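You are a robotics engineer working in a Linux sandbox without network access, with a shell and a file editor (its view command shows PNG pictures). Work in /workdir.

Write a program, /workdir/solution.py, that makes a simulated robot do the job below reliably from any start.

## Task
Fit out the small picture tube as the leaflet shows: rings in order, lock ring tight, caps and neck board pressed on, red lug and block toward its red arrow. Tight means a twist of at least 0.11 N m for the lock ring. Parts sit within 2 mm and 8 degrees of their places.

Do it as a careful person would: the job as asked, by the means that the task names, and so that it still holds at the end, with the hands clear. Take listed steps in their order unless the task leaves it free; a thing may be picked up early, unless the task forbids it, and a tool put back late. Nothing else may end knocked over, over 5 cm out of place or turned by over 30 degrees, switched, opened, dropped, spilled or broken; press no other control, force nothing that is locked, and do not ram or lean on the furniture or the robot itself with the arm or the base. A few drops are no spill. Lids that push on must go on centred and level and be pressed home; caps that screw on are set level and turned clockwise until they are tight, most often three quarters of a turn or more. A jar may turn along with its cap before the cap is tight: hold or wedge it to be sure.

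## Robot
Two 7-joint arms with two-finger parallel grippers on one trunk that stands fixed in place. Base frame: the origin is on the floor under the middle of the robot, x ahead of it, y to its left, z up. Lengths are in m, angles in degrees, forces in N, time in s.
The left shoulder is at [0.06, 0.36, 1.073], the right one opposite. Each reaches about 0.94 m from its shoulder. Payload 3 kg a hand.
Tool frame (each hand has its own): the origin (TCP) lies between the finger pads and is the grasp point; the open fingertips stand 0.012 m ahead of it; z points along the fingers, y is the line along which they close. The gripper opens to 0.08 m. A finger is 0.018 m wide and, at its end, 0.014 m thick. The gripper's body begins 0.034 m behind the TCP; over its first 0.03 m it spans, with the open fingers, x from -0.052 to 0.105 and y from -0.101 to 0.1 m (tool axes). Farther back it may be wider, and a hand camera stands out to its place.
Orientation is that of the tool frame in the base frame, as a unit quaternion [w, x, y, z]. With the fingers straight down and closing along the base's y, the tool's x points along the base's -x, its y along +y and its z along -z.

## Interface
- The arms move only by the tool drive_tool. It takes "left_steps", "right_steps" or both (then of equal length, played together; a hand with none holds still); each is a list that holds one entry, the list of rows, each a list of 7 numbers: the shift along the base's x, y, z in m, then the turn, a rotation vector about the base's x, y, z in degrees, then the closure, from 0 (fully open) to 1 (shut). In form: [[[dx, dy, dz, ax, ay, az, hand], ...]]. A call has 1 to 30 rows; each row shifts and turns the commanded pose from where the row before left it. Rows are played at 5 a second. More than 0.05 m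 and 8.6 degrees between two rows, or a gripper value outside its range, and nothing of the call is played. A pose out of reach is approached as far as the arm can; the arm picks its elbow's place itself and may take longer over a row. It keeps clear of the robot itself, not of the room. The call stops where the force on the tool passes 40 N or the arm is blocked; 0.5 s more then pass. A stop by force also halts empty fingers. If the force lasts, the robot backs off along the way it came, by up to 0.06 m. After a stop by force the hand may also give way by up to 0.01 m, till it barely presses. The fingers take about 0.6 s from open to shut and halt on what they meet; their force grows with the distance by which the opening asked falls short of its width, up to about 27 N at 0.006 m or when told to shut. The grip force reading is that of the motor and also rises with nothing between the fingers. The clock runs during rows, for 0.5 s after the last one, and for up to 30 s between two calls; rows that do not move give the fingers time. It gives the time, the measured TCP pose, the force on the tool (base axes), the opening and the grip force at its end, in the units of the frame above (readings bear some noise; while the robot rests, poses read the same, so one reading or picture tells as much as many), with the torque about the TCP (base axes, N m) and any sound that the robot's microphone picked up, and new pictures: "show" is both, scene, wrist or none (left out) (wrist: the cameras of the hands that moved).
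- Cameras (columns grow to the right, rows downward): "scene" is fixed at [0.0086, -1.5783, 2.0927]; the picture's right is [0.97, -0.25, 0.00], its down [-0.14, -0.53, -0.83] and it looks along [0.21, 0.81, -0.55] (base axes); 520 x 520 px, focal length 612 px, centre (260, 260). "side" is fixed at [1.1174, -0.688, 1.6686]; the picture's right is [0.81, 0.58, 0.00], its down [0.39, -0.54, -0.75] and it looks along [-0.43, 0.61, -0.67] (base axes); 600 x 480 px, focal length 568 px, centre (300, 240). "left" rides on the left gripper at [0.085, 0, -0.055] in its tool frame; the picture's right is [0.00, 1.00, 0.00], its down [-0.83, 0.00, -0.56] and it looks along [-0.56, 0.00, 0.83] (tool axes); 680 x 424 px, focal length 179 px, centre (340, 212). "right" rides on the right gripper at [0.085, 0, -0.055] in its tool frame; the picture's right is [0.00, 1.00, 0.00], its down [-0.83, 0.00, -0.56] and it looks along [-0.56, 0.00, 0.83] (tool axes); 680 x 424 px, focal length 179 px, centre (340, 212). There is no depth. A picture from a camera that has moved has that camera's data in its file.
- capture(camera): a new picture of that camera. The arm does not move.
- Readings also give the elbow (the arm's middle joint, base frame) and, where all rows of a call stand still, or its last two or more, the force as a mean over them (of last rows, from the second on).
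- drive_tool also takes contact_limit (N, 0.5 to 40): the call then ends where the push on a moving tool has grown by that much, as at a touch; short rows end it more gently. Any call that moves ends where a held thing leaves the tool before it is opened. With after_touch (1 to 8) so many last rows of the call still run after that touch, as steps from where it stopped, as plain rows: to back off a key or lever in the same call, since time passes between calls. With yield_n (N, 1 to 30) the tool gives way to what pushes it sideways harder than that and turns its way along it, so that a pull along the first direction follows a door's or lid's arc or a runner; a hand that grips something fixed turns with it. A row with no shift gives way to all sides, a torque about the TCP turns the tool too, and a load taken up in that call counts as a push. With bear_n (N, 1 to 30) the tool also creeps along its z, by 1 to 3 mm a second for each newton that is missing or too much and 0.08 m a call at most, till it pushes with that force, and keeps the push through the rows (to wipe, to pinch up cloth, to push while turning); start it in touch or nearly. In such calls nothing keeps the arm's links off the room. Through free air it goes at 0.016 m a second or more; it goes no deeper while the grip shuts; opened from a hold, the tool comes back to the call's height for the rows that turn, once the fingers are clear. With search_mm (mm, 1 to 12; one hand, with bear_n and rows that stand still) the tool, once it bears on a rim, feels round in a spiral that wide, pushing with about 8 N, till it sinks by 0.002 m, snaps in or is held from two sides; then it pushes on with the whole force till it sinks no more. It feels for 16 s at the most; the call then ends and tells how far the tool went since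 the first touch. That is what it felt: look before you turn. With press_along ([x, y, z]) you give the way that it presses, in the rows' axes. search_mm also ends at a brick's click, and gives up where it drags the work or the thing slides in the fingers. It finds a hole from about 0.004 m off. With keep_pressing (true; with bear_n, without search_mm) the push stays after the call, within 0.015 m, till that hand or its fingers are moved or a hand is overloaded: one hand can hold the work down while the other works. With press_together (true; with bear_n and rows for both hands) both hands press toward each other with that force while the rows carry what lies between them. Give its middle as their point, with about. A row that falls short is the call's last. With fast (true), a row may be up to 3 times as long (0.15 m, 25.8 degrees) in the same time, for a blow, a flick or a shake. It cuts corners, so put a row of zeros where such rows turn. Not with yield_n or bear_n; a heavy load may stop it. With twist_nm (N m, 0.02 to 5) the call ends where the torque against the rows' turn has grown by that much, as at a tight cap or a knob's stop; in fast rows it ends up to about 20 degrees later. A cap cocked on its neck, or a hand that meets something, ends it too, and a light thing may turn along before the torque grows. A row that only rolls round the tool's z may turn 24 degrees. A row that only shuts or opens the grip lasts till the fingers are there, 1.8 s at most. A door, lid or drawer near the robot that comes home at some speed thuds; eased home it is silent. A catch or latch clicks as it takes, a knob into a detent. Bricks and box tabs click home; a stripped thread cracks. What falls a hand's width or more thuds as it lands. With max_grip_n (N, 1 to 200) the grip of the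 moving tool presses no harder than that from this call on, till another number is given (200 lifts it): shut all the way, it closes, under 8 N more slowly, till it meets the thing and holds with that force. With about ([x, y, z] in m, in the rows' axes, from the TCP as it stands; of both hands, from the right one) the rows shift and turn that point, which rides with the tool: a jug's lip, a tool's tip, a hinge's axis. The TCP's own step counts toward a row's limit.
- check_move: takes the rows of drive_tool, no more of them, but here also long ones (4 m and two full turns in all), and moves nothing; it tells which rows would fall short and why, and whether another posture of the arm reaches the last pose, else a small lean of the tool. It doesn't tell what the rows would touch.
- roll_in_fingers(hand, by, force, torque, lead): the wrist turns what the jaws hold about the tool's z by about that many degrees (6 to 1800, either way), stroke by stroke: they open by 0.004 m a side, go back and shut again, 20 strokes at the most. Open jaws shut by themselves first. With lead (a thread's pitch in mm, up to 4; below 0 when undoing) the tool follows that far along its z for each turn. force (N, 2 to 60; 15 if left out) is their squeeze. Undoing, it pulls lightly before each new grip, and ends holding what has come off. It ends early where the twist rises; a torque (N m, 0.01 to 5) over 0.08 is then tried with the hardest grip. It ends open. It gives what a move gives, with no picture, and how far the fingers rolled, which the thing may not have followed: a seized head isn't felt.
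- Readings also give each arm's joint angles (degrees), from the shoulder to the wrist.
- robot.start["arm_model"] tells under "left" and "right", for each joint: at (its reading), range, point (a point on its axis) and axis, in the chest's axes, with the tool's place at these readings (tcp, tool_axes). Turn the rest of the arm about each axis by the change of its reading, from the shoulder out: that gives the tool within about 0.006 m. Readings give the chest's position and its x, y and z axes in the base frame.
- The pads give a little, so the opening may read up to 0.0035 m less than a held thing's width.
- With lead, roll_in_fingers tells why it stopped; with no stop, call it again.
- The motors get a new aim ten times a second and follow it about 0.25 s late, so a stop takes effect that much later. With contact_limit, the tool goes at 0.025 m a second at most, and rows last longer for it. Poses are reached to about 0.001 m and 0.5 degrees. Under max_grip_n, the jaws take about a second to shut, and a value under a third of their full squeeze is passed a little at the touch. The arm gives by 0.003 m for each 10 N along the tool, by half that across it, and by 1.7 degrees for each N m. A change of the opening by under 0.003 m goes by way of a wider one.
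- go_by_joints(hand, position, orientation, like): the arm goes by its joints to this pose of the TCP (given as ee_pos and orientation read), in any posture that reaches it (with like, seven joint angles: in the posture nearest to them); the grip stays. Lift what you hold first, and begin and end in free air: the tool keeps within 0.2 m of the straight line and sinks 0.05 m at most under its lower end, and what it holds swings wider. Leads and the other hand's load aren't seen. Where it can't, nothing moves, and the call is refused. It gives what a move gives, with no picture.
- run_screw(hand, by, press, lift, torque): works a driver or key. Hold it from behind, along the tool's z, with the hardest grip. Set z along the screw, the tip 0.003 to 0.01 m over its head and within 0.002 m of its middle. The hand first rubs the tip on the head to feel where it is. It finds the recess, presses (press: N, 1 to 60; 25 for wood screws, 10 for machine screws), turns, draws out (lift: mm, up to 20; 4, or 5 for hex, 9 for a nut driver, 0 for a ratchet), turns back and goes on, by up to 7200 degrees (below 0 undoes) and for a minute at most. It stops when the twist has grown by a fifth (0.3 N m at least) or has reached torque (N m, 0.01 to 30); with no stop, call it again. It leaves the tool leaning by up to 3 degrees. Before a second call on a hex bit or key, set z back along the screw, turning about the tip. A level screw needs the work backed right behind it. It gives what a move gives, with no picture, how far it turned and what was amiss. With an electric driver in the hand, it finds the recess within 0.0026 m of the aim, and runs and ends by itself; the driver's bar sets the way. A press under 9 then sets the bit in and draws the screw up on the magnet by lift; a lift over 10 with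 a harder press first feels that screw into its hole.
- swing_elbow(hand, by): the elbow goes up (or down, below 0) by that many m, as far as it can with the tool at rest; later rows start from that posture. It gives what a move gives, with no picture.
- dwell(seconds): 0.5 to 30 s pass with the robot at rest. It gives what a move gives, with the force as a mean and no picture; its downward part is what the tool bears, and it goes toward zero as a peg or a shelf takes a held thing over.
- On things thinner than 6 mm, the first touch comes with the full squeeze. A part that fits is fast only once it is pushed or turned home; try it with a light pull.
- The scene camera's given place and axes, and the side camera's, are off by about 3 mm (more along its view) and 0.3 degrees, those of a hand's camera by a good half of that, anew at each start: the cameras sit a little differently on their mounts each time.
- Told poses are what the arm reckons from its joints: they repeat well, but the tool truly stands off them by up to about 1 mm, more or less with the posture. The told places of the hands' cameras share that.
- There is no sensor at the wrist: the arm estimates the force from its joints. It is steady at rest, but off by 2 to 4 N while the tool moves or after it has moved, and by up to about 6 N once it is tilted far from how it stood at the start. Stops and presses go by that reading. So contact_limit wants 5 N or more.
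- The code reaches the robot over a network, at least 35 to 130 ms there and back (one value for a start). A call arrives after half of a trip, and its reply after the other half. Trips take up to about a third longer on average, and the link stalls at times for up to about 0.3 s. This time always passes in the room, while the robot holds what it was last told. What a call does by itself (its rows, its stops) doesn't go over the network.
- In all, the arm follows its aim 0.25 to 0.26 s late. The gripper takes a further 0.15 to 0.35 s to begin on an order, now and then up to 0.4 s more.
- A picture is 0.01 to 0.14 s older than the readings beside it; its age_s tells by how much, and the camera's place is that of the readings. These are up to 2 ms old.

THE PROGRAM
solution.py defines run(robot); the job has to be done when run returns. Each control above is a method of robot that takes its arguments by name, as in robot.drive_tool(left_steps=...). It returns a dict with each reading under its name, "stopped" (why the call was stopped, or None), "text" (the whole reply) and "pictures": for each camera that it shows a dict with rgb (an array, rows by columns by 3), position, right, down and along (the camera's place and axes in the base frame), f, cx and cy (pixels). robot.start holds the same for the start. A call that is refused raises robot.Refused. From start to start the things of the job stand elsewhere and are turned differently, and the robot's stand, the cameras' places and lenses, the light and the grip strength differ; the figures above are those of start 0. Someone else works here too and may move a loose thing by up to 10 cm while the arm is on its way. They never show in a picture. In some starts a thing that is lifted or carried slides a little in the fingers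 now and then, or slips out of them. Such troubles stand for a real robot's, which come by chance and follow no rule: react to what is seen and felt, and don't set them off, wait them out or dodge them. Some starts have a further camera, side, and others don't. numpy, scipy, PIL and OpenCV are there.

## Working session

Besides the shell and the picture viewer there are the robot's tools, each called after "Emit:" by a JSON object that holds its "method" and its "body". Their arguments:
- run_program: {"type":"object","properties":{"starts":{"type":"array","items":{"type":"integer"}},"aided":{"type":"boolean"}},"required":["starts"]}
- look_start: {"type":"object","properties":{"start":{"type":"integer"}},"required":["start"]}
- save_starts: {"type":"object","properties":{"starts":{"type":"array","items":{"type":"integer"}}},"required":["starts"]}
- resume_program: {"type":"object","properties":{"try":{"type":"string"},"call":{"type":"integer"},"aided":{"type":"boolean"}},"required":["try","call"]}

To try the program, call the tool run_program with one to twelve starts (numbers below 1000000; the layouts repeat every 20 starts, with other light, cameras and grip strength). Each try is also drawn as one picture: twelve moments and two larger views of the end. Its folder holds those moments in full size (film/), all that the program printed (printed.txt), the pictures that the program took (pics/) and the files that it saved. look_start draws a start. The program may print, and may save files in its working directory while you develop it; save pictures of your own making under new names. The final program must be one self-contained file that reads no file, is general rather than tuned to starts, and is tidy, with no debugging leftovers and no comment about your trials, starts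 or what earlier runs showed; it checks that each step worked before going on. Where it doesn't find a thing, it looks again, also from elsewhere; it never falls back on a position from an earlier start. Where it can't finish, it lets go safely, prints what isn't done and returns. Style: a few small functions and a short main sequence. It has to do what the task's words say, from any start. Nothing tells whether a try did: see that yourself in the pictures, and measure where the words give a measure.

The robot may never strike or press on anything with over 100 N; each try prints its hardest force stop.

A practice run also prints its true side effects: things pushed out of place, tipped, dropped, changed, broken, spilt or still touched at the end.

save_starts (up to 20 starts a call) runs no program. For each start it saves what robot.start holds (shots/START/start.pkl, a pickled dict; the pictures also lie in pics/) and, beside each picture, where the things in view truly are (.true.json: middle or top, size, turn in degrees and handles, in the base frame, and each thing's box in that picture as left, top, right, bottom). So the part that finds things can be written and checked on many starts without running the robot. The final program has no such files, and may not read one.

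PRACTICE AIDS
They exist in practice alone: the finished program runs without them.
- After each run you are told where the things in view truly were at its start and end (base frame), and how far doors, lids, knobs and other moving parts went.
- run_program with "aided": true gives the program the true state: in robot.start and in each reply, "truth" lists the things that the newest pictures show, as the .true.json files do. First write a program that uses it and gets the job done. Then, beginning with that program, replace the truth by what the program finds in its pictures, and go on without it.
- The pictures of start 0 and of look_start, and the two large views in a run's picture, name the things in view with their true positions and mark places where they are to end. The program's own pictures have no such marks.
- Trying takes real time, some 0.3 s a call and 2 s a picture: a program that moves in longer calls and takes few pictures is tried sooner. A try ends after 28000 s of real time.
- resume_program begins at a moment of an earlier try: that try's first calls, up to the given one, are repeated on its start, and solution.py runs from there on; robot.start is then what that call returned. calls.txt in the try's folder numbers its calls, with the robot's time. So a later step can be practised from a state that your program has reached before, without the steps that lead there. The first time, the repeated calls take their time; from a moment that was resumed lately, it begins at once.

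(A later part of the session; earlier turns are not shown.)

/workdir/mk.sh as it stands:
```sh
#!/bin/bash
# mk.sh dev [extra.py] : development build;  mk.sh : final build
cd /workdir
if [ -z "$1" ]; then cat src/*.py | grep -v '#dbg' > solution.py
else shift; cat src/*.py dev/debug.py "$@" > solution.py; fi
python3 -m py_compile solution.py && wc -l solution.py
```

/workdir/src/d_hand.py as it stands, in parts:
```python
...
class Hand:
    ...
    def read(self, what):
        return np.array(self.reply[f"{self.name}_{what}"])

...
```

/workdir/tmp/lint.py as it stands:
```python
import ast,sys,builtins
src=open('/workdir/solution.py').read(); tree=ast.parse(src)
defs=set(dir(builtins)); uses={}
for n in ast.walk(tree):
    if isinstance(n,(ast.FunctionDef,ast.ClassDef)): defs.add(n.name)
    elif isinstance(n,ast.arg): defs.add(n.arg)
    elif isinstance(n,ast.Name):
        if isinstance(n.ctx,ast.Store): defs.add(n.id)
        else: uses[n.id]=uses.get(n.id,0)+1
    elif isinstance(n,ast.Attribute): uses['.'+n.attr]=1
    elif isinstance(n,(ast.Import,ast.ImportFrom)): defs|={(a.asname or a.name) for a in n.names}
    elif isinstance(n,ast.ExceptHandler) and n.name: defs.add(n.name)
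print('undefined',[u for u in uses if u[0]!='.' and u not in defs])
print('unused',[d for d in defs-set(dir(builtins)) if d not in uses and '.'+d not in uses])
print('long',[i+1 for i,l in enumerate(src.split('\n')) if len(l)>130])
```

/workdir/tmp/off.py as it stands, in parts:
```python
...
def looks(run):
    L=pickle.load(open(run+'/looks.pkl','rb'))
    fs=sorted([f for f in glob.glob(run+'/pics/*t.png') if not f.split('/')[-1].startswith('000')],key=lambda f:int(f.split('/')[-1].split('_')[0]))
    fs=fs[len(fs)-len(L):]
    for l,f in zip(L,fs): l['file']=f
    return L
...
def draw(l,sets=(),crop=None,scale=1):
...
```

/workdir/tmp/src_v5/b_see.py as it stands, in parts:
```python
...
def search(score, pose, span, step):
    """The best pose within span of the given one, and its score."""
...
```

Emit:
{"method": "run_program", "body": {"starts": [2,3,5,6,8,10,11,12,14,15,18,19], "aided": true}}

```text
start 2: the program ran to its end; ended at 223 s after 176 calls; force stops 0; side effects: none; picture: runs/027_start2/film.png
truly, at the start (base frame, m): small picture tube middle [0.538, 0.134, 1.031], turned -85.0 degrees; degaussing coil middle [0.512, 0.463, 0.92], turned -88.0 degrees; small yoke middle [0.509, 0.505, 0.955], turned -88.0 degrees; magnet ring middle [0.53, -0.153, 0.919], turned -9.0 degrees; magnet ring middle [0.598, -0.085, 0.919], turned 0.0 degrees; spacer ring middle [0.462, -0.221, 0.919], turned -90.0 degrees; magnet ring middle [0.462, -0.085, 0.919], turned -9.0 degrees; magnet ring middle [0.53, -0.221, 0.919], turned 0.0 degrees; spacer ring middle [0.598, -0.153, 0.919], turned -90.0 degrees; magnet ring middle [0.53, -0.085, 0.919], turned -9.0 degrees; magnet ring middle [0.462, -0.153, 0.919], turned 0.0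 degrees; push-on cap middle [0.403, -0.245, 0.908], turned -169.0 degrees; push-on cap middle [0.549, -0.372, 0.908], turned 142.0 degrees; push-on cap middle [0.415, -0.349, 0.908], turned -163.0 degrees; push-on cap middle [0.385, -0.113, 0.908], turned 41.0 degrees; lock ring middle [0.598, -0.221, 0.923], turned -90.0 degrees
truly, at the end (base frame, m): small picture tube middle [0.538, 0.134, 1.031], turned -85.0 degrees; degaussing coil middle [0.538, 0.134, 0.972], turned -85.0 degrees; small yoke middle [0.546, 0.567, 0.955], turned -93.0 degrees; magnet ring middle [0.53, -0.153, 0.919], turned -9.0 degrees; magnet ring middle [0.598, -0.085, 0.919], turned 0.0 degrees; spacer ring middle [0.462, -0.221, 0.919], turned -90.0 degrees; magnet ring middle [0.462, -0.085, 0.919], turned -9.0 degrees; magnet ring middle [0.53, -0.221, 0.919], turned 0.0 degrees; spacer ring middle [0.598, -0.153, 0.919], turned -90.0 degrees; magnet ring middle [0.53, -0.085, 0.919], turned -9.0 degrees; magnet ring middle [0.462, -0.153, 0.919], turned 0.0 degrees; push-on cap middle [0.403, -0.245, 0.908], turned -169.0 degrees; push-on cap middle [0.549, -0.372, 0.908], turned 142.0 degrees; push-on cap middle [0.415, -0.349, 0.908], turned -163.0 degrees; push-on cap middle [0.385, -0.113, 0.908], turned 41.0 degrees; lock ring middle [0.598, -0.221, 0.923], turned -90.0 degrees

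start 3: the program ran to its end; ended at 243 s after 187 calls; force stops 0; side effects: none; picture: runs/027_start3/film.png
truly, at the start (base frame, m): small picture tube middle [0.674, 0.282, 1.031], turned -92.0 degrees; degaussing coil middle [0.672, 0.608, 0.92], turned -87.0 degrees; small yoke middle [0.669, 0.649, 0.955], turned -87.0 degrees; magnet ring middle [0.697, 0.004, 0.919], turned -8.0 degrees; magnet ring middle [0.764, 0.073, 0.919], turned 1.0 degrees; spacer ring middle [0.631, -0.065, 0.919], turned -89.0 degrees; magnet ring middle [0.628, 0.071, 0.919], turned -8.0 degrees; magnet ring middle [0.699, -0.064, 0.919], turned 1.0 degrees; spacer ring middle [0.765, 0.005, 0.919], turned -89.0 degrees; magnet ring middle [0.696, 0.072, 0.919], turned -8.0 degrees; magnet ring middle [0.629, 0.003, 0.919], turned 1.0 degrees; push-on cap middle [0.616, -0.224, 0.908], turned 66.0 degrees; push-on cap middle [0.53, 0.231, 0.908], turned 166.0 degrees; push-on cap middle [0.549, -0.05, 0.908], turned 20.0 degrees; push-on cap middle [0.693, -0.205, 0.908], turned -84.0 degrees; lock ring middle [0.767, -0.063, 0.923], turned -89.0 degrees
truly, at the end (base frame, m): small picture tube middle [0.674, 0.282, 1.031], turned -92.0 degrees; degaussing coil middle [0.674, 0.283, 0.972], turned -92.0 degrees; small yoke middle [0.661, 0.67, 0.955], turned -93.0 degrees; magnet ring middle [0.697, 0.004, 0.919], turned -8.0 degrees; magnet ring middle [0.764, 0.073, 0.919], turned 1.0 degrees; spacer ring middle [0.631, -0.065, 0.919], turned -89.0 degrees; magnet ring middle [0.628, 0.071, 0.919], turned -8.0 degrees; magnet ring middle [0.699, -0.064, 0.919], turned 1.0 degrees; spacer ring middle [0.765, 0.005, 0.919], turned -89.0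 degrees; magnet ring middle [0.696, 0.072, 0.919], turned -8.0 degrees; magnet ring middle [0.629, 0.003, 0.919], turned 1.0 degrees; push-on cap middle [0.616, -0.224, 0.908], turned 66.0 degrees; push-on cap middle [0.53, 0.231, 0.908], turned 166.0 degrees; push-on cap middle [0.549, -0.05, 0.908], turned 20.0 degrees; push-on cap middle [0.693, -0.205, 0.908], turned -84.0 degrees; lock ring middle [0.767, -0.063, 0.923], turned -89.0 degrees

start 5: the program ran to its end; ended at 240 s after 176 calls; force stops 0; side effects: none; picture: runs/027_start5/film.png
truly, at the start (base frame, m): small picture tube middle [0.73, 0.232, 1.031], turned -93.0 degrees; degaussing coil middle [0.712, 0.564, 0.92], turned -87.0 degrees; small yoke middle [0.709, 0.606, 0.955], turned -87.0 degrees; magnet ring middle [0.73, -0.053, 0.919], turned -9.0 degrees; magnet ring middle [0.798, 0.015, 0.919], turned 0.0 degrees; spacer ring middle [0.662, -0.121, 0.919], turned -90.0 degrees; magnet ring middle [0.662, 0.015, 0.919], turned -9.0 degrees; magnet ring middle [0.73, -0.121, 0.919], turned 0.0 degrees; spacer ring middle [0.798, -0.053, 0.919], turned -90.0 degrees; magnet ring middle [0.73, 0.015, 0.919], turned -9.0 degrees; magnet ring middle [0.662, -0.053, 0.919], turned 0.0 degrees; push-on cap middle [0.63, -0.266, 0.908], turned 14.0 degrees; push-on cap middle [0.601, -0.125, 0.908], turned -153.0 degrees; push-on cap middle [0.589, -0.168, 0.908], turned 25.0 degrees; push-on cap middle [0.779, -0.229, 0.908], turned -156.0 degrees; lock ring middle [0.798, -0.121, 0.923], turned -90.0 degrees
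truly, at the end (base frame, m): small picture tube middle [0.73, 0.232, 1.031], turned -93.0 degrees; degaussing coil middle [0.73, 0.233, 0.972], turned -93.0 degrees; small yoke middle [0.688, 0.622, 0.955], turned -70.0 degrees; magnet ring middle [0.73, -0.053, 0.919], turned -9.0 degrees; magnet ring middle [0.798, 0.015, 0.919], turned 0.0 degrees; spacer ring middle [0.662, -0.121, 0.919], turned -90.0 degrees; magnet ring middle [0.662, 0.015, 0.919], turned -9.0 degrees; magnet ring middle [0.73, -0.121, 0.919], turned 0.0 degrees; spacer ring middle [0.798, -0.053, 0.919], turned -90.0 degrees; magnet ring middle [0.73, 0.015, 0.919], turned -9.0 degrees; magnet ring middle [0.662, -0.053, 0.919], turned 0.0 degrees; push-on cap middle [0.63, -0.266, 0.908], turned 14.0 degrees; push-on cap middle [0.601, -0.125, 0.908], turned -153.0 degrees; push-on cap middle [0.589, -0.168, 0.908], turned 25.0 degrees; push-on cap middle [0.779, -0.229, 0.908], turned -156.0 degrees; lock ring middle [0.798, -0.121, 0.923], turned -90.0 degrees

start 6: the program ran to its end; ended at 255 s after 181 calls; force stops 0; side effects: none; picture: runs/027_start6/film.png
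truly, at the start (base frame, m): small picture tube middle [0.675, 0.226, 1.031], turned -95.0 degrees; degaussing coil middle [0.613, 0.576, 0.92], turned -91.0 degrees; small yoke middle [0.612, 0.618, 0.955], turned -91.0 degrees; magnet ring middle [0.63, -0.053, 0.919], turned -9.0 degrees; magnet ring middle [0.698, 0.015, 0.919], turned 0.0 degrees; spacer ring middle [0.562, -0.121, 0.919], turned -90.0 degrees; magnet ring middle [0.562, 0.015, 0.919], turned -9.0 degrees; magnet ring middle [0.63, -0.121, 0.919], turned 0.0 degrees; spacer ring middle [0.698, -0.053, 0.919], turned -90.0 degrees; magnet ring middle [0.63, 0.015, 0.919], turned -9.0 degrees; magnet ring middle [0.562, -0.053, 0.919], turned 0.0 degrees; push-on cap middle [0.627, -0.248, 0.908], turned 55.0 degrees; push-on cap middle [0.67, -0.249, 0.908], turned -17.0 degrees; push-on cap middle [0.561, -0.285, 0.908], turned -166.0 degrees; push-on cap middle [0.534, -0.172, 0.916], turned 170.0 degrees; lock ring middle [0.698, -0.121, 0.923], turned -90.0 degrees
truly, at the end (base frame, m): small picture tube middle [0.674, 0.228, 1.031], turned -96.0 degrees; degaussing coil middle [0.674, 0.228, 0.972], turned -96.0 degrees; small yoke middle [0.651, 0.623, 0.955], turned -107.0 degrees; magnet ring middle [0.63, -0.053, 0.919], turned -9.0 degrees; magnet ring middle [0.698, 0.015, 0.919], turned 0.0 degrees; spacer ring middle [0.562, -0.121, 0.919], turned -90.0 degrees; magnet ring middle [0.562, 0.015, 0.919], turned -9.0 degrees; magnet ring middle [0.63, -0.121, 0.919], turned 0.0 degrees; spacer ring middle [0.698, -0.053, 0.919], turned -90.0 degrees; magnet ring middle [0.63, 0.015, 0.919], turned -9.0 degrees; magnet ring middle [0.562, -0.053, 0.919], turned 0.0 degrees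; push-on cap middle [0.627, -0.248, 0.908], turned 55.0 degrees; push-on cap middle [0.67, -0.249, 0.908], turned -17.0 degrees; push-on cap middle [0.561, -0.285, 0.908], turned -166.0 degrees; push-on cap middle [0.534, -0.172, 0.916], turned 170.0 degrees; lock ring middle [0.698, -0.121, 0.923], turned -90.0 degrees

start 8: the program ran to its end; ended at 237 s after 182 calls; force stops 0; side effects: none; picture: runs/027_start8/film.png
truly, at the start (base frame, m): small picture tube middle [0.604, 0.186, 1.031], turned -92.0 degrees; degaussing coil middle [0.582, 0.495, 0.92], turned -91.0 degrees; small yoke middle [0.582, 0.537, 0.955], turned -91.0 degrees; magnet ring middle [0.59, -0.104, 0.919], turned -12.0 degrees; magnet ring middle [0.662, -0.04, 0.919], turned -3.0 degrees; spacer ring middle [0.518, -0.168, 0.919], turned -93.0 degrees; magnet ring middle [0.526, -0.032, 0.919], turned -12.0 degrees; magnet ring middle [0.586, -0.172, 0.919], turned -3.0 degrees; spacer ring middle [0.658, -0.108, 0.919], turned -93.0 degrees; magnet ring middle [0.594, -0.036, 0.919], turned -12.0 degrees; magnet ring middle [0.522, -0.1, 0.919], turned -3.0 degrees; push-on cap middle [0.543, -0.248, 0.916], turned -10.0 degrees; push-on cap middle [0.445, -0.078, 0.908], turned 8.0 degrees; push-on cap middle [0.44, 0.036, 0.908], turned 10.0 degrees; push-on cap middle [0.479, -0.299, 0.908], turned 2.0 degrees; lock ring middle [0.654, -0.175, 0.923], turned -93.0 degrees
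truly, at the end (base frame, m): small picture tube middle [0.604, 0.186, 1.031], turned -92.0 degrees; degaussing coil middle [0.604, 0.187, 0.972], turned -92.0 degrees; small yoke middle [0.592, 0.513, 0.955], turned -100.0 degrees; magnet ring middle [0.59, -0.104, 0.919], turned -12.0 degrees; magnet ring middle [0.662, -0.04, 0.919], turned -3.0 degrees; spacer ring middle [0.518, -0.168, 0.919], turned -93.0 degrees; magnet ring middle [0.526, -0.032, 0.919], turned -12.0 degrees; magnet ring middle [0.586, -0.172, 0.919], turned -3.0 degrees; spacer ring middle [0.658, -0.108, 0.919], turned -93.0 degrees; magnet ring middle [0.594, -0.036, 0.919], turned -12.0 degrees; magnet ring middle [0.522, -0.1, 0.919], turned -3.0 degrees; push-on cap middle [0.543, -0.248, 0.916], turned -10.0 degrees; push-on cap middle [0.445, -0.078, 0.908], turned 8.0 degrees; push-on cap middle [0.44, 0.036, 0.908], turned 10.0 degrees; push-on cap middle [0.479, -0.299, 0.908], turned 2.0 degrees; lock ring middle [0.654, -0.175, 0.923], turned -93.0 degrees

start 10: the program ran to its end; ended at 239 s after 177 calls; force stops 0; side effects: none; picture: runs/027_start10/film.png
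truly, at the start (base frame, m): small picture tube middle [0.554, 0.215, 1.031], turned -93.0 degrees; degaussing coil middle [0.522, 0.542, 0.92], turned -83.0 degrees; small yoke middle [0.516, 0.584, 0.955], turned -83.0 degrees; magnet ring middle [0.541, -0.056, 0.919], turned -13.0 degrees; magnet ring middle [0.613, 0.008, 0.919], turned -4.0 degrees; spacer ring middle [0.469, -0.119, 0.919], turned -94.0 degrees; magnet ring middle [0.478, 0.017, 0.919], turned -13.0 degrees; magnet ring middle [0.536, -0.124, 0.919], turned -4.0 degrees; spacer ring middle [0.609, -0.06, 0.919], turned -94.0 degrees; magnet ring middle [0.546, 0.012, 0.919], turned -13.0 degrees; magnet ring middle [0.473, -0.051, 0.919], turned -4.0 degrees; push-on cap middle [0.512, -0.284, 0.908], turned 176.0 degrees; push-on cap middle [0.63, -0.191, 0.916], turned -93.0 degrees; push-on cap middle [0.396, -0.047, 0.908], turned 11.0 degrees; push-on cap middle [0.61, -0.288, 0.908], turned -119.0 degrees; lock ring middle [0.604, -0.128, 0.923], turned -94.0 degrees
truly, at the end (base frame, m): small picture tube middle [0.554, 0.215, 1.031], turned -93.0 degrees; degaussing coil middle [0.554, 0.215, 0.972], turned -93.0 degrees; small yoke middle [0.501, 0.669, 0.955], turned -86.0 degrees; magnet ring middle [0.541, -0.056, 0.919], turned -13.0 degrees; magnet ring middle [0.613, 0.008, 0.919], turned -4.0 degrees; spacer ring middle [0.469, -0.119, 0.919], turned -94.0 degrees; magnet ring middle [0.478, 0.017, 0.919], turned -13.0 degrees; magnet ring middle [0.536, -0.124, 0.919], turned -4.0 degrees; spacer ring middle [0.609, -0.06, 0.919], turned -94.0 degrees; magnet ring middle [0.546, 0.012, 0.919], turned -13.0 degrees; magnet ring middle [0.473, -0.051, 0.919], turned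 -4.0 degrees; push-on cap middle [0.512, -0.284, 0.908], turned 176.0 degrees; push-on cap middle [0.63, -0.191, 0.916], turned -93.0 degrees; push-on cap middle [0.61, -0.288, 0.908], turned -119.0 degrees; lock ring middle [0.604, -0.128, 0.923], turned -94.0 degrees; small neck board middle [0.564, 0.491, 0.923], turned -82.0 degrees

start 11: the program ran to its end; ended at 283 s after 183 calls; force stops 1, the hardest at 40 N; side effects: none; picture: runs/027_start11/film.png
truly, at the start (base frame, m): small picture tube middle [0.693, 0.187, 1.031], turned 87.0 degrees; degaussing coil middle [0.676, 0.489, 0.92], turned -92.0 degrees; small yoke middle [0.676, 0.531, 0.955], turned -92.0 degrees; magnet ring middle [0.717, -0.083, 0.919], turned -9.0 degrees; magnet ring middle [0.786, -0.015, 0.919], turned 0.0 degrees; spacer ring middle [0.649, -0.151, 0.919], turned -90.0 degrees; magnet ring middle [0.65, -0.015, 0.919], turned -9.0 degrees; magnet ring middle [0.717, -0.151, 0.919], turned 0.0 degrees; spacer ring middle [0.785, -0.083, 0.919], turned -90.0 degrees; magnet ring middle [0.718, -0.015, 0.919], turned -9.0 degrees; magnet ring middle [0.649, -0.083, 0.919], turned 0.0 degrees; push-on cap middle [0.718, -0.335, 0.908], turned -168.0 degrees; push-on cap middle [0.649, -0.296, 0.908], turned -89.0 degrees; push-on cap middle [0.529, -0.152, 0.908], turned -166.0 degrees; push-on cap middle [0.785, -0.325, 0.908], turned -22.0 degrees; lock ring middle [0.785, -0.151, 0.923], turned -90.0 degrees
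truly, at the end (base frame, m): small picture tube middle [0.69, 0.185, 1.031], turned 88.0 degrees; degaussing coil middle [0.69, 0.186, 0.972], turned -93.0 degrees; small yoke middle [0.679, 0.527, 0.955], turned -92.0 degrees; magnet ring middle [0.717, -0.083, 0.919], turned -9.0 degrees; magnet ring middle [0.786, -0.015, 0.919], turned 0.0 degrees; spacer ring middle [0.649, -0.151, 0.919], turned -90.0 degrees; magnet ring middle [0.65, -0.015, 0.919], turned -9.0 degrees; magnet ring middle [0.717, -0.151, 0.919], turned 0.0 degrees; spacer ring middle [0.785, -0.083, 0.919], turned -90.0 degrees; magnet ring middle [0.718, -0.015, 0.919], turned -9.0 degrees; magnet ring middle [0.649, -0.083, 0.919], turned 0.0 degrees; push-on cap middle [0.718, -0.335, 0.908], turned -168.0 degrees; push-on cap middle [0.649, -0.296, 0.908], turned -89.0 degrees; push-on cap middle [0.529, -0.152, 0.908], turned -166.0 degrees; push-on cap middle [0.785, -0.325, 0.908], turned -22.0 degrees; lock ring middle [0.785, -0.151, 0.923], turned -90.0 degrees

start 12: the program ran to its end; ended at 207 s after 146 calls; force stops 0; side effects: none; picture: runs/027_start12/film.png
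truly, at the start (base frame, m): small picture tube middle [0.684, 0.231, 1.031], turned -8.0 degrees; degaussing coil middle [0.621, 0.531, 0.92], turned -85.0 degrees; small yoke middle [0.616, 0.573, 0.955], turned -85.0 degrees; magnet ring middle [0.656, -0.036, 0.919], turned -12.0 degrees; magnet ring middle [0.727, 0.029, 0.919], turned -3.0 degrees; spacer ring middle [0.584, -0.101, 0.919], turned -93.0 degrees; magnet ring middle [0.591, 0.035, 0.919], turned -12.0 degrees; magnet ring middle [0.652, -0.104, 0.919], turned -3.0 degrees; spacer ring middle [0.724, -0.039, 0.919], turned -93.0 degrees; magnet ring middle [0.659, 0.032, 0.919], turned -12.0 degrees; magnet ring middle [0.588, -0.033, 0.919], turned -3.0 degrees; push-on cap middle [0.594, -0.24, 0.908], turned -36.0 degrees; push-on cap middle [0.492, -0.086, 0.908], turned -14.0 degrees; push-on cap middle [0.735, -0.254, 0.908], turned 51.0 degrees; push-on cap middle [0.506, 0.011, 0.908], turned -139.0 degrees; lock ring middle [0.72, -0.107, 0.923], turned -93.0 degrees
truly, at the end (base frame, m): small picture tube middle [0.684, 0.231, 1.031], turned -8.0 degrees; degaussing coil middle [0.684, 0.23, 0.972], turned -8.0 degrees; small yoke middle [0.635, 0.552, 0.955], turned -141.0 degrees; magnet ring middle [0.656, -0.036, 0.919], turned -12.0 degrees; magnet ring middle [0.727, 0.029, 0.919], turned -3.0 degrees; spacer ring middle [0.584, -0.101, 0.919], turned -93.0 degrees; magnet ring middle [0.591, 0.035, 0.919], turned -12.0 degrees; magnet ring middle [0.652, -0.104, 0.919], turned -3.0 degrees; spacer ring middle [0.724, -0.039, 0.919], turned -93.0 degrees; magnet ring middle [0.659, 0.032, 0.919], turned -12.0 degrees; magnet ring middle [0.588, -0.033, 0.919], turned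 -3.0 degrees; push-on cap middle [0.594, -0.24, 0.908], turned -36.0 degrees; push-on cap middle [0.492, -0.086, 0.908], turned -14.0 degrees; push-on cap middle [0.735, -0.254, 0.908], turned 51.0 degrees; push-on cap middle [0.506, 0.011, 0.908], turned -139.0 degrees; lock ring middle [0.72, -0.107, 0.923], turned -93.0 degrees

start 14: the program ran to its end; ended at 260 s after 195 calls; force stops 0; side effects: none; picture: runs/027_start14/film.png
truly, at the start (base frame, m): small picture tube middle [0.548, 0.23, 1.031], turned -95.0 degrees; degaussing coil middle [0.515, 0.541, 0.92], turned -86.0 degrees; small yoke middle [0.511, 0.582, 0.955], turned -86.0 degrees; magnet ring middle [0.544, -0.041, 0.919], turned -10.0 degrees; magnet ring middle [0.613, 0.027, 0.919], turned -1.0 degrees; spacer ring middle [0.476, -0.108, 0.919], turned -91.0 degrees; magnet ring middle [0.477, 0.028, 0.919], turned -10.0 degrees; magnet ring middle [0.544, -0.109, 0.919], turned -1.0 degrees; spacer ring middle [0.612, -0.041, 0.919], turned -91.0 degrees; magnet ring middle [0.545, 0.027, 0.919], turned -10.0 degrees; magnet ring middle [0.476, -0.04, 0.919], turned -1.0 degrees; push-on cap middle [0.438, -0.231, 0.908], turned -22.0 degrees; push-on cap middle [0.452, -0.162, 0.916], turned -124.0 degrees; push-on cap middle [0.521, -0.175, 0.916], turned 38.0 degrees; push-on cap middle [0.412, -0.054, 0.908], turned 29.0 degrees; lock ring middle [0.612, -0.109, 0.923], turned -91.0 degrees
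truly, at the end (base frame, m): small picture tube middle [0.547, 0.229, 1.031], turned -95.0 degrees; degaussing coil middle [0.547, 0.23, 0.972], turned -95.0 degrees; small yoke middle [0.552, 0.655, 0.955], turned -95.0 degrees; magnet ring middle [0.544, -0.041, 0.919], turned -10.0 degrees; magnet ring middle [0.613, 0.027, 0.919], turned -1.0 degrees; spacer ring middle [0.476, -0.108, 0.919], turned -91.0 degrees; magnet ring middle [0.477, 0.028, 0.919], turned -10.0 degrees; magnet ring middle [0.544, -0.109, 0.919], turned -1.0 degrees; spacer ring middle [0.612, -0.041, 0.919], turned -91.0 degrees; magnet ring middle [0.545, 0.027, 0.919], turned -10.0 degrees; magnet ring middle [0.476, -0.04, 0.919], turned -1.0 degrees; push-on cap middle [0.438, -0.231, 0.908], turned -22.0 degrees; push-on cap middle [0.452, -0.162, 0.916], turned -124.0 degrees; push-on cap middle [0.521, -0.175, 0.916], turned 38.0 degrees; push-on cap middle [0.412, -0.054, 0.908], turned 29.0 degrees; lock ring middle [0.612, -0.109, 0.923], turned -91.0 degrees

start 15: the program ran to its end; ended at 221 s after 170 calls; force stops 0; side effects: none; picture: runs/027_start15/film.png
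truly, at the start (base frame, m): small picture tube middle [0.706, 0.134, 1.031], turned -90.0 degrees; degaussing coil middle [0.685, 0.437, 0.92], turned -90.0 degrees; small yoke middle [0.684, 0.479, 0.955], turned -90.0 degrees; magnet ring middle [0.68, -0.153, 0.919], turned -9.0 degrees; magnet ring middle [0.748, -0.085, 0.919], turned 0.0 degrees; spacer ring middle [0.612, -0.221, 0.919], turned -90.0 degrees; magnet ring middle [0.612, -0.085, 0.919], turned -9.0 degrees; magnet ring middle [0.68, -0.221, 0.919], turned 0.0 degrees; spacer ring middle [0.748, -0.153, 0.919], turned -90.0 degrees; magnet ring middle [0.68, -0.085, 0.919], turned -9.0 degrees; magnet ring middle [0.612, -0.153, 0.919], turned 0.0 degrees; push-on cap middle [0.664, -0.364, 0.908], turned -48.0 degrees; push-on cap middle [0.661, -0.326, 0.908], turned 83.0 degrees; push-on cap middle [0.625, -0.353, 0.908], turned -24.0 degrees; push-on cap middle [0.707, -0.029, 0.908], turned 101.0 degrees; lock ring middle [0.748, -0.221, 0.923], turned -90.0 degrees
truly, at the end (base frame, m): small picture tube middle [0.706, 0.134, 1.031], turned -90.0 degrees; degaussing coil middle [0.706, 0.134, 0.972], turned -89.0 degrees; small yoke middle [0.83, 0.593, 0.928], turned 35.0 degrees; magnet ring middle [0.68, -0.153, 0.919], turned -9.0 degrees; magnet ring middle [0.748, -0.085, 0.919], turned 0.0 degrees; spacer ring middle [0.612, -0.221, 0.919], turned -90.0 degrees; magnet ring middle [0.612, -0.085, 0.919], turned -9.0 degrees; magnet ring middle [0.68, -0.221, 0.919], turned 0.0 degrees; spacer ring middle [0.748, -0.153, 0.919], turned -90.0 degrees; magnet ring middle [0.68, -0.085, 0.919], turned -9.0 degrees; magnet ring middle [0.612, -0.153, 0.919], turned 0.0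 degrees; push-on cap middle [0.664, -0.364, 0.908], turned -48.0 degrees; push-on cap middle [0.661, -0.326, 0.908], turned 83.0 degrees; push-on cap middle [0.625, -0.353, 0.908], turned -24.0 degrees; push-on cap middle [0.707, -0.029, 0.908], turned 101.0 degrees; lock ring middle [0.748, -0.221, 0.923], turned -90.0 degrees

start 18: the program ran to its end; ended at 255 s after 209 calls; force stops 0; side effects: none; picture: runs/027_start18/film.png
truly, at the start (base frame, m): small picture tube middle [0.621, 0.226, 1.031], turned -86.0 degrees; degaussing coil middle [0.62, 0.541, 0.92], turned -84.0 degrees; small yoke middle [0.615, 0.583, 0.955], turned -84.0 degrees; magnet ring middle [0.63, -0.053, 0.919], turned -9.0 degrees; magnet ring middle [0.698, 0.015, 0.919], turned 0.0 degrees; spacer ring middle [0.562, -0.121, 0.919], turned -90.0 degrees; magnet ring middle [0.562, 0.015, 0.919], turned -9.0 degrees; magnet ring middle [0.63, -0.121, 0.919], turned 0.0 degrees; spacer ring middle [0.698, -0.053, 0.919], turned -90.0 degrees; magnet ring middle [0.63, 0.015, 0.919], turned -9.0 degrees; magnet ring middle [0.562, -0.053, 0.919], turned 0.0 degrees; push-on cap middle [0.651, -0.183, 0.916], turned 162.0 degrees; push-on cap middle [0.663, -0.242, 0.908], turned 149.0 degrees; push-on cap middle [0.508, -0.112, 0.908], turned -76.0 degrees; push-on cap middle [0.545, -0.27, 0.908], turned 77.0 degrees; lock ring middle [0.698, -0.121, 0.923], turned -90.0 degrees
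truly, at the end (base frame, m): small picture tube middle [0.621, 0.226, 1.031], turned -86.0 degrees; degaussing coil middle [0.621, 0.225, 0.972], turned -86.0 degrees; small yoke middle [0.552, 0.505, 0.934], turned -21.0 degrees; magnet ring middle [0.63, -0.053, 0.919], turned -9.0 degrees; magnet ring middle [0.698, 0.015, 0.919], turned 0.0 degrees; spacer ring middle [0.562, -0.121, 0.919], turned -90.0 degrees; magnet ring middle [0.562, 0.015, 0.919], turned -9.0 degrees; magnet ring middle [0.63, -0.121, 0.919], turned 0.0 degrees; spacer ring middle [0.698, -0.053, 0.919], turned -90.0 degrees; magnet ring middle [0.63, 0.015, 0.919], turned -9.0 degrees; magnet ring middle [0.562, -0.053, 0.919], turned 0.0 degrees; push-on cap middle [0.651, -0.183, 0.916], turned 162.0 degrees; push-on cap middle [0.663, -0.242, 0.908], turned 149.0 degrees; push-on cap middle [0.508, -0.112, 0.908], turned -76.0 degrees; push-on cap middle [0.545, -0.27, 0.908], turned 77.0 degrees; lock ring middle [0.698, -0.121, 0.923], turned -90.0 degrees

start 19: the program ran to its end; ended at 248 s after 182 calls; force stops 0; side effects: none; picture: runs/027_start19/film.png
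truly, at the start (base frame, m): small picture tube middle [0.75, 0.118, 1.031], turned -96.0 degrees; degaussing coil middle [0.662, 0.451, 0.92], turned -86.0 degrees; small yoke middle [0.658, 0.493, 0.955], turned -86.0 degrees; magnet ring middle [0.68, -0.153, 0.919], turned -9.0 degrees; magnet ring middle [0.748, -0.085, 0.919], turned 0.0 degrees; spacer ring middle [0.612, -0.221, 0.919], turned -90.0 degrees; magnet ring middle [0.612, -0.085, 0.919], turned -9.0 degrees; magnet ring middle [0.68, -0.221, 0.919], turned 0.0 degrees; spacer ring middle [0.748, -0.153, 0.919], turned -90.0 degrees; magnet ring middle [0.68, -0.085, 0.919], turned -9.0 degrees; magnet ring middle [0.612, -0.153, 0.919], turned 0.0 degrees; push-on cap middle [0.733, -0.391, 0.908], turned -106.0 degrees; push-on cap middle [0.787, -0.273, 0.916], turned 139.0 degrees; push-on cap middle [0.584, -0.355, 0.908], turned 75.0 degrees; push-on cap middle [0.547, -0.014, 0.908], turned -177.0 degrees; lock ring middle [0.748, -0.221, 0.923], turned -90.0 degrees
truly, at the end (base frame, m): small picture tube middle [0.75, 0.118, 1.031], turned -96.0 degrees; degaussing coil middle [0.751, 0.118, 0.972], turned -96.0 degrees; small yoke middle [0.67, 0.515, 0.955], turned -88.0 degrees; magnet ring middle [0.68, -0.153, 0.919], turned -9.0 degrees; magnet ring middle [0.748, -0.085, 0.919], turned 0.0 degrees; spacer ring middle [0.612, -0.221, 0.919], turned -90.0 degrees; magnet ring middle [0.612, -0.085, 0.919], turned -9.0 degrees; magnet ring middle [0.68, -0.221, 0.919], turned 0.0 degrees; spacer ring middle [0.748, -0.153, 0.919], turned -90.0 degrees; magnet ring middle [0.68, -0.085, 0.919], turned -9.0 degrees; magnet ring middle [0.612, -0.153, 0.919], turned 0.0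 degrees; push-on cap middle [0.733, -0.391, 0.908], turned -106.0 degrees; push-on cap middle [0.787, -0.273, 0.916], turned 139.0 degrees; push-on cap middle [0.584, -0.355, 0.908], turned 75.0 degrees; push-on cap middle [0.547, -0.014, 0.908], turned -177.0 degrees; lock ring middle [0.748, -0.221, 0.923], turned -90.0 degrees
```

```bash
cd /workdir; for d in runs/027_start*; do echo "== $d"; grep -E "DROPPED|TROUBLE" $d/log.txt | python3 -c "
import sys,re
for l in sys.stdin:
    if 'TROUBLE' in l: print('  ',l.strip()); continue
    k=l.split()[3]; c=re.search(r\"'centre': (\[.*?\])\",l); t=re.search(r\"'tilt': (\S+?)[,}]\",l); y=re.search(r\"'yaw': (\S+?)[,}]\",l)
    print('  ',l.split(']')[0],k,c and c.group(1),t and t.group(1),y and y.group(1))
"; done; grep -n -B6 -A6 -i "passed\|40 N\|force on" runs/027_start11/log.txt | cut -c1-240 | head -50
```

```text
== runs/027_start10
   [81 123 board None None None
   [107 156 yoke [0.519, 0.601, 0.955] 0 -83.0
   [138 194 yoke [0.519, 0.66, 0.955] 0 -89.0
   [167 229 yoke [0.501, 0.669, 0.955] 0 -86.0
== runs/027_start11
   [68 119] TROUBLE the hand met something
   [102 170 yoke [0.679, 0.538, 0.955] 0 -92.0
   [137 219 yoke [0.679, 0.533, 0.955] 0 -92.0
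   [173 272 yoke [0.679, 0.527, 0.955] 0 -92.0
== runs/027_start12
   [83 120 board None None None
   [111 160 yoke [0.642, 0.549, 0.955] 0 -114.0
   [138 196] TROUBLE it slipped out of the fingers
== runs/027_start14
   [95 141 board None None None
   [123 177 yoke [0.537, 0.623, 0.955] 0 -94.0
   [154 214 yoke [0.553, 0.639, 0.955] 0 -94.0
   [185 251 yoke [0.552, 0.655, 0.955] 0 -95.0
== runs/027_start15
   [82 120 board None None None
   [107 152 yoke [0.686, 0.479, 0.955] 0 -90.0
   [138 189 yoke [0.83, 0.593, 0.928] 112 35.0
== runs/027_start18
   [84 119] TROUBLE the fingers came down on something
   [115 159 yoke [0.599, 0.572, 0.955] 0 -85.0
   [146 192 yoke [0.612, 0.581, 0.955] 0 -89.0
   [177 226 yoke [0.552, 0.505, 0.934] 112 -21.0
== runs/027_start19
   [85 134 board None None None
   [111 166 yoke [0.661, 0.515, 0.955] 0 -87.0
   [142 202 yoke [0.671, 0.526, 0.955] 0 -87.0
   [172 238 yoke [0.67, 0.515, 0.955] 0 -88.0
== runs/027_start2
   [72 103] TROUBLE the fingers came down on something
   [105 144 yoke [0.512, 0.492, 0.955] 0 -88.0
   [135 177 yoke [0.538, 0.547, 0.955] 0 -93.0
   [166 212 yoke [0.546, 0.567, 0.955] 0 -93.0
== runs/027_start3
   [89 130 board None None None
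   [115 162 yoke [0.662, 0.658, 0.955] 0 -88.0
   [146 197 yoke [0.669, 0.673, 0.955] 0 -90.0
   [177 232 yoke [0.661, 0.67, 0.955] 0 -93.0
== runs/027_start5
   [79 125 board None None None
   [105 158 yoke [0.661, 0.591, 0.955] 0 -85.0
   [136 194 yoke [0.692, 0.614, 0.955] 0 -70.0
   [166 230 yoke [0.688, 0.622, 0.955] 0 -70.0
== runs/027_start6
   [84 145 board None None None
   [110 177 yoke [0.653, 0.645, 0.955] 0 -105.0
   [141 212 yoke [0.649, 0.635, 0.955] 0 -105.0
   [171 246 yoke [0.651, 0.623, 0.955] 0 -107.0
== runs/027_start8
   [86 128 board None None None
   [112 159 yoke [0.581, 0.532, 0.955] 0 -91.0
   [141 192 yoke [0.59, 0.519, 0.955] 0 -101.0
   [172 226 yoke [0.592, 0.513, 0.955] 0 -100.0
31-[59 105] tube tube [ 0.6898  0.1848  0.9    88.      0.    ] 0.52 err [-0.2 -0.2] yaw 0 z 1.031 tilt 0
32-[59 105] coil seated [-0.0007  0.0001  0.     -0.6562  0.1875] 0.27
33-[59 105] way board None left 15.3 [ 0.6732  0.4284  0.94   -0.4688  0.    ] [  0.6898   0.1848   1.194  178.       0.    ]
34-[64 115] spot board [  0.6719   0.4306   0.908  -91.4062   0.    ] 0.61 
35-[67 118]    fits ['0.900/0:0.31', '0.908/0:0.39']
36-[67 118] fine board [  0.6747   0.4283   0.908  -91.3438   0.    ] 0.41 
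37:[68 119]   >> l stopped in row 1 (left hand): the force on the tool passed its limit at 40 N (the readings are from after the stop) [ 0.6733  0.4289  0.9699 -1.9481 -0.1107] [-1.1  1.5 -0.9]
38-[68 119] TROUBLE the hand met something
39-[73 126] way yoke None left 0.8 [  0.6812   0.5295   0.988   90.     -45.    ] [  0.6898   0.1848   1.102  178.     -45.    ]
40-[78 134] spot yoke [0.6826 0.5323 0.908  0.     0.    ] 0.71 err [6.6 1.3] yaw -89 z 0.955 tilt 0
41-[81 137]    fits ['0.900/0:0.41', '0.908/0:0.66']
42-[81 137] fine yoke [  0.6812   0.5302   0.908  -87.1875   0.    ] 0.70 err [ 5.2 -0.8] yaw 4 z 0.955 tilt 0
43-[81 137] way yoke None left 0.8 [  0.6812   0.5302   0.988  242.8125 -45.    ] [  0.6898   0.1848   1.102  418.     -45.    ]
```

```bash
cd /workdir; cat > tmp/v1.py <<'EOF'
exec(open('/workdir/tmp/off.py').read())
import re
W=Image.new('RGB',(1260,1260)); i=0
for run in sorted(glob.glob('/workdir/runs/027_start*')):
    log=open(run+'/log.txt').read(); m=re.search(r'\[(\d+) \d+\] DROPPED board \[(.*?)\] \[(.*?)\]',log)
    if not m: continue
    l=[l for l in looks(run) if l['call']<=int(m.group(1))][-1]; p=np.array(m.group(3).split(),float)
    print(run,np.array(m.group(2).split(),float))
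    W.paste(draw(l,crop=(p[:3],70),scale=3),(i%3*420,i//3*420)); i+=1
W.save('tmp/v1.png')
EOF
python3 tmp/v1.py
```

```text
/workdir/runs/027_start10 [ 0.      0.      0.2317 -0.      4.8693]
/workdir/runs/027_start12 [   0.        0.        0.157  -360.      -11.0078]
/workdir/runs/027_start14 [ 0.      0.      0.2086  0.     10.0743]
/workdir/runs/027_start15 [ 0.      0.      0.1808  0.     -5.3418]
/workdir/runs/027_start19 [ 0.      0.      0.1916 -0.     13.5939]
/workdir/runs/027_start3 [0.     0.     0.2069 0.     0.5756]
/workdir/runs/027_start5 [  0.       0.       0.1867   0.     -10.2045]
/workdir/runs/027_start6 [ 0.      0.      0.2077  0.     -7.5974]
/workdir/runs/027_start8 [ 0.      0.      0.2364  0.     12.8834]
```

View /workdir/tmp/v1.png

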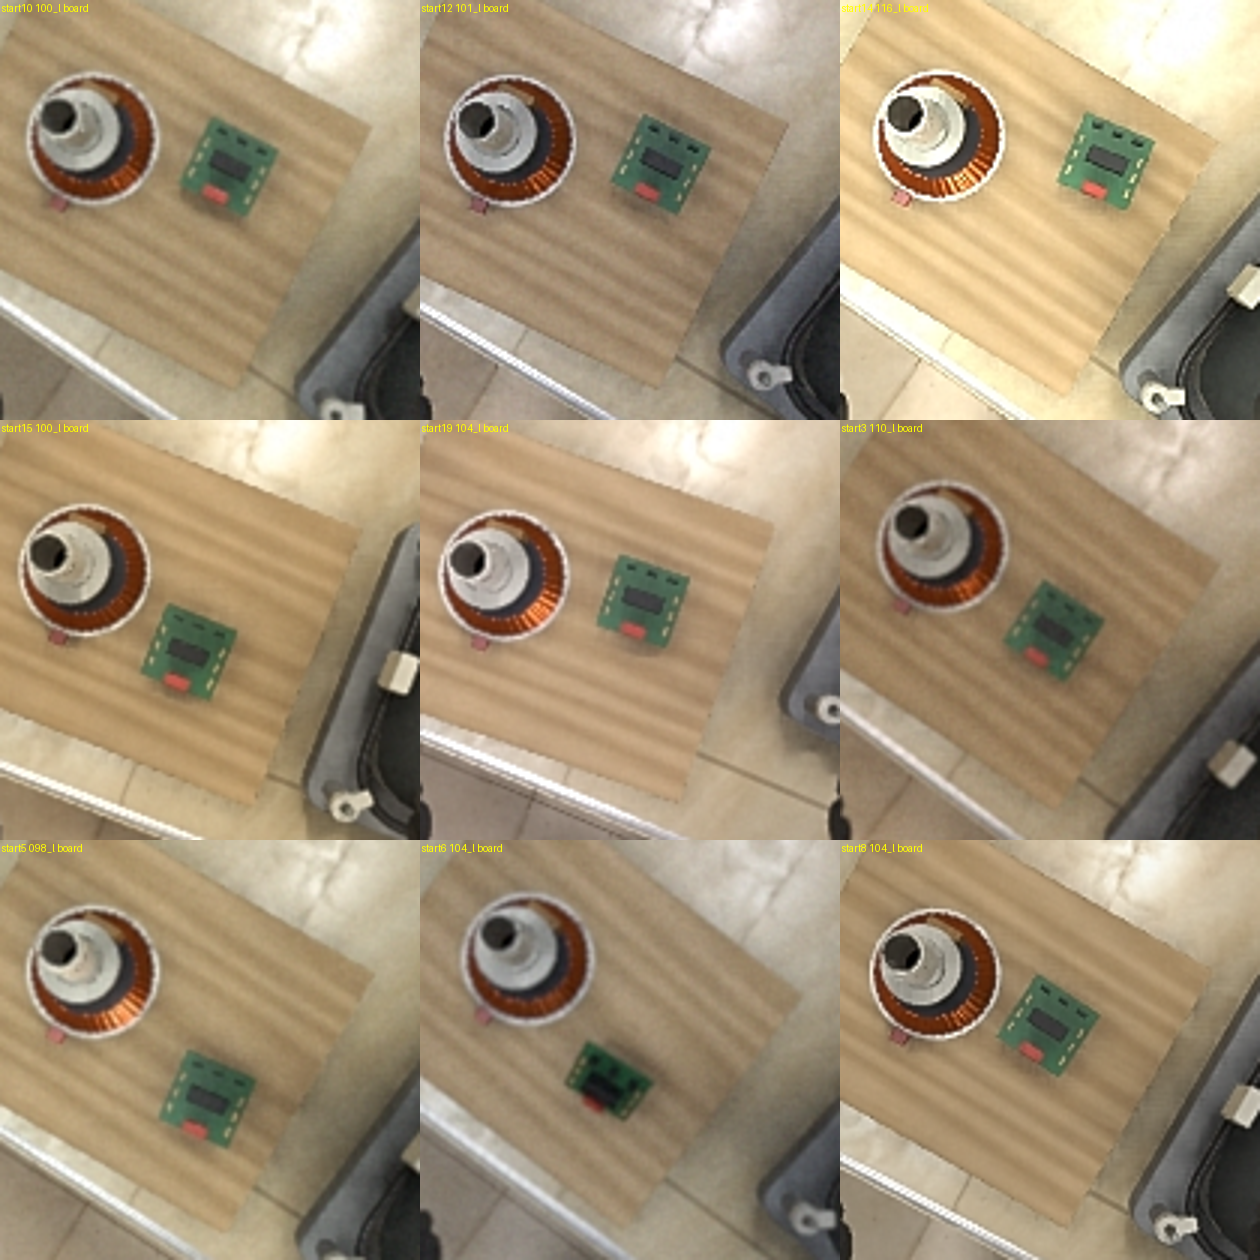

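```bash
cd /workdir; ./mk.sh && python3 tmp/lint.py; cp -r src tmp/src_v6; ./mk.sh dev
```

```text
1421 solution.py
undefined []
unused ['run', '_', '__init__']
long []
1496 solution.py
```

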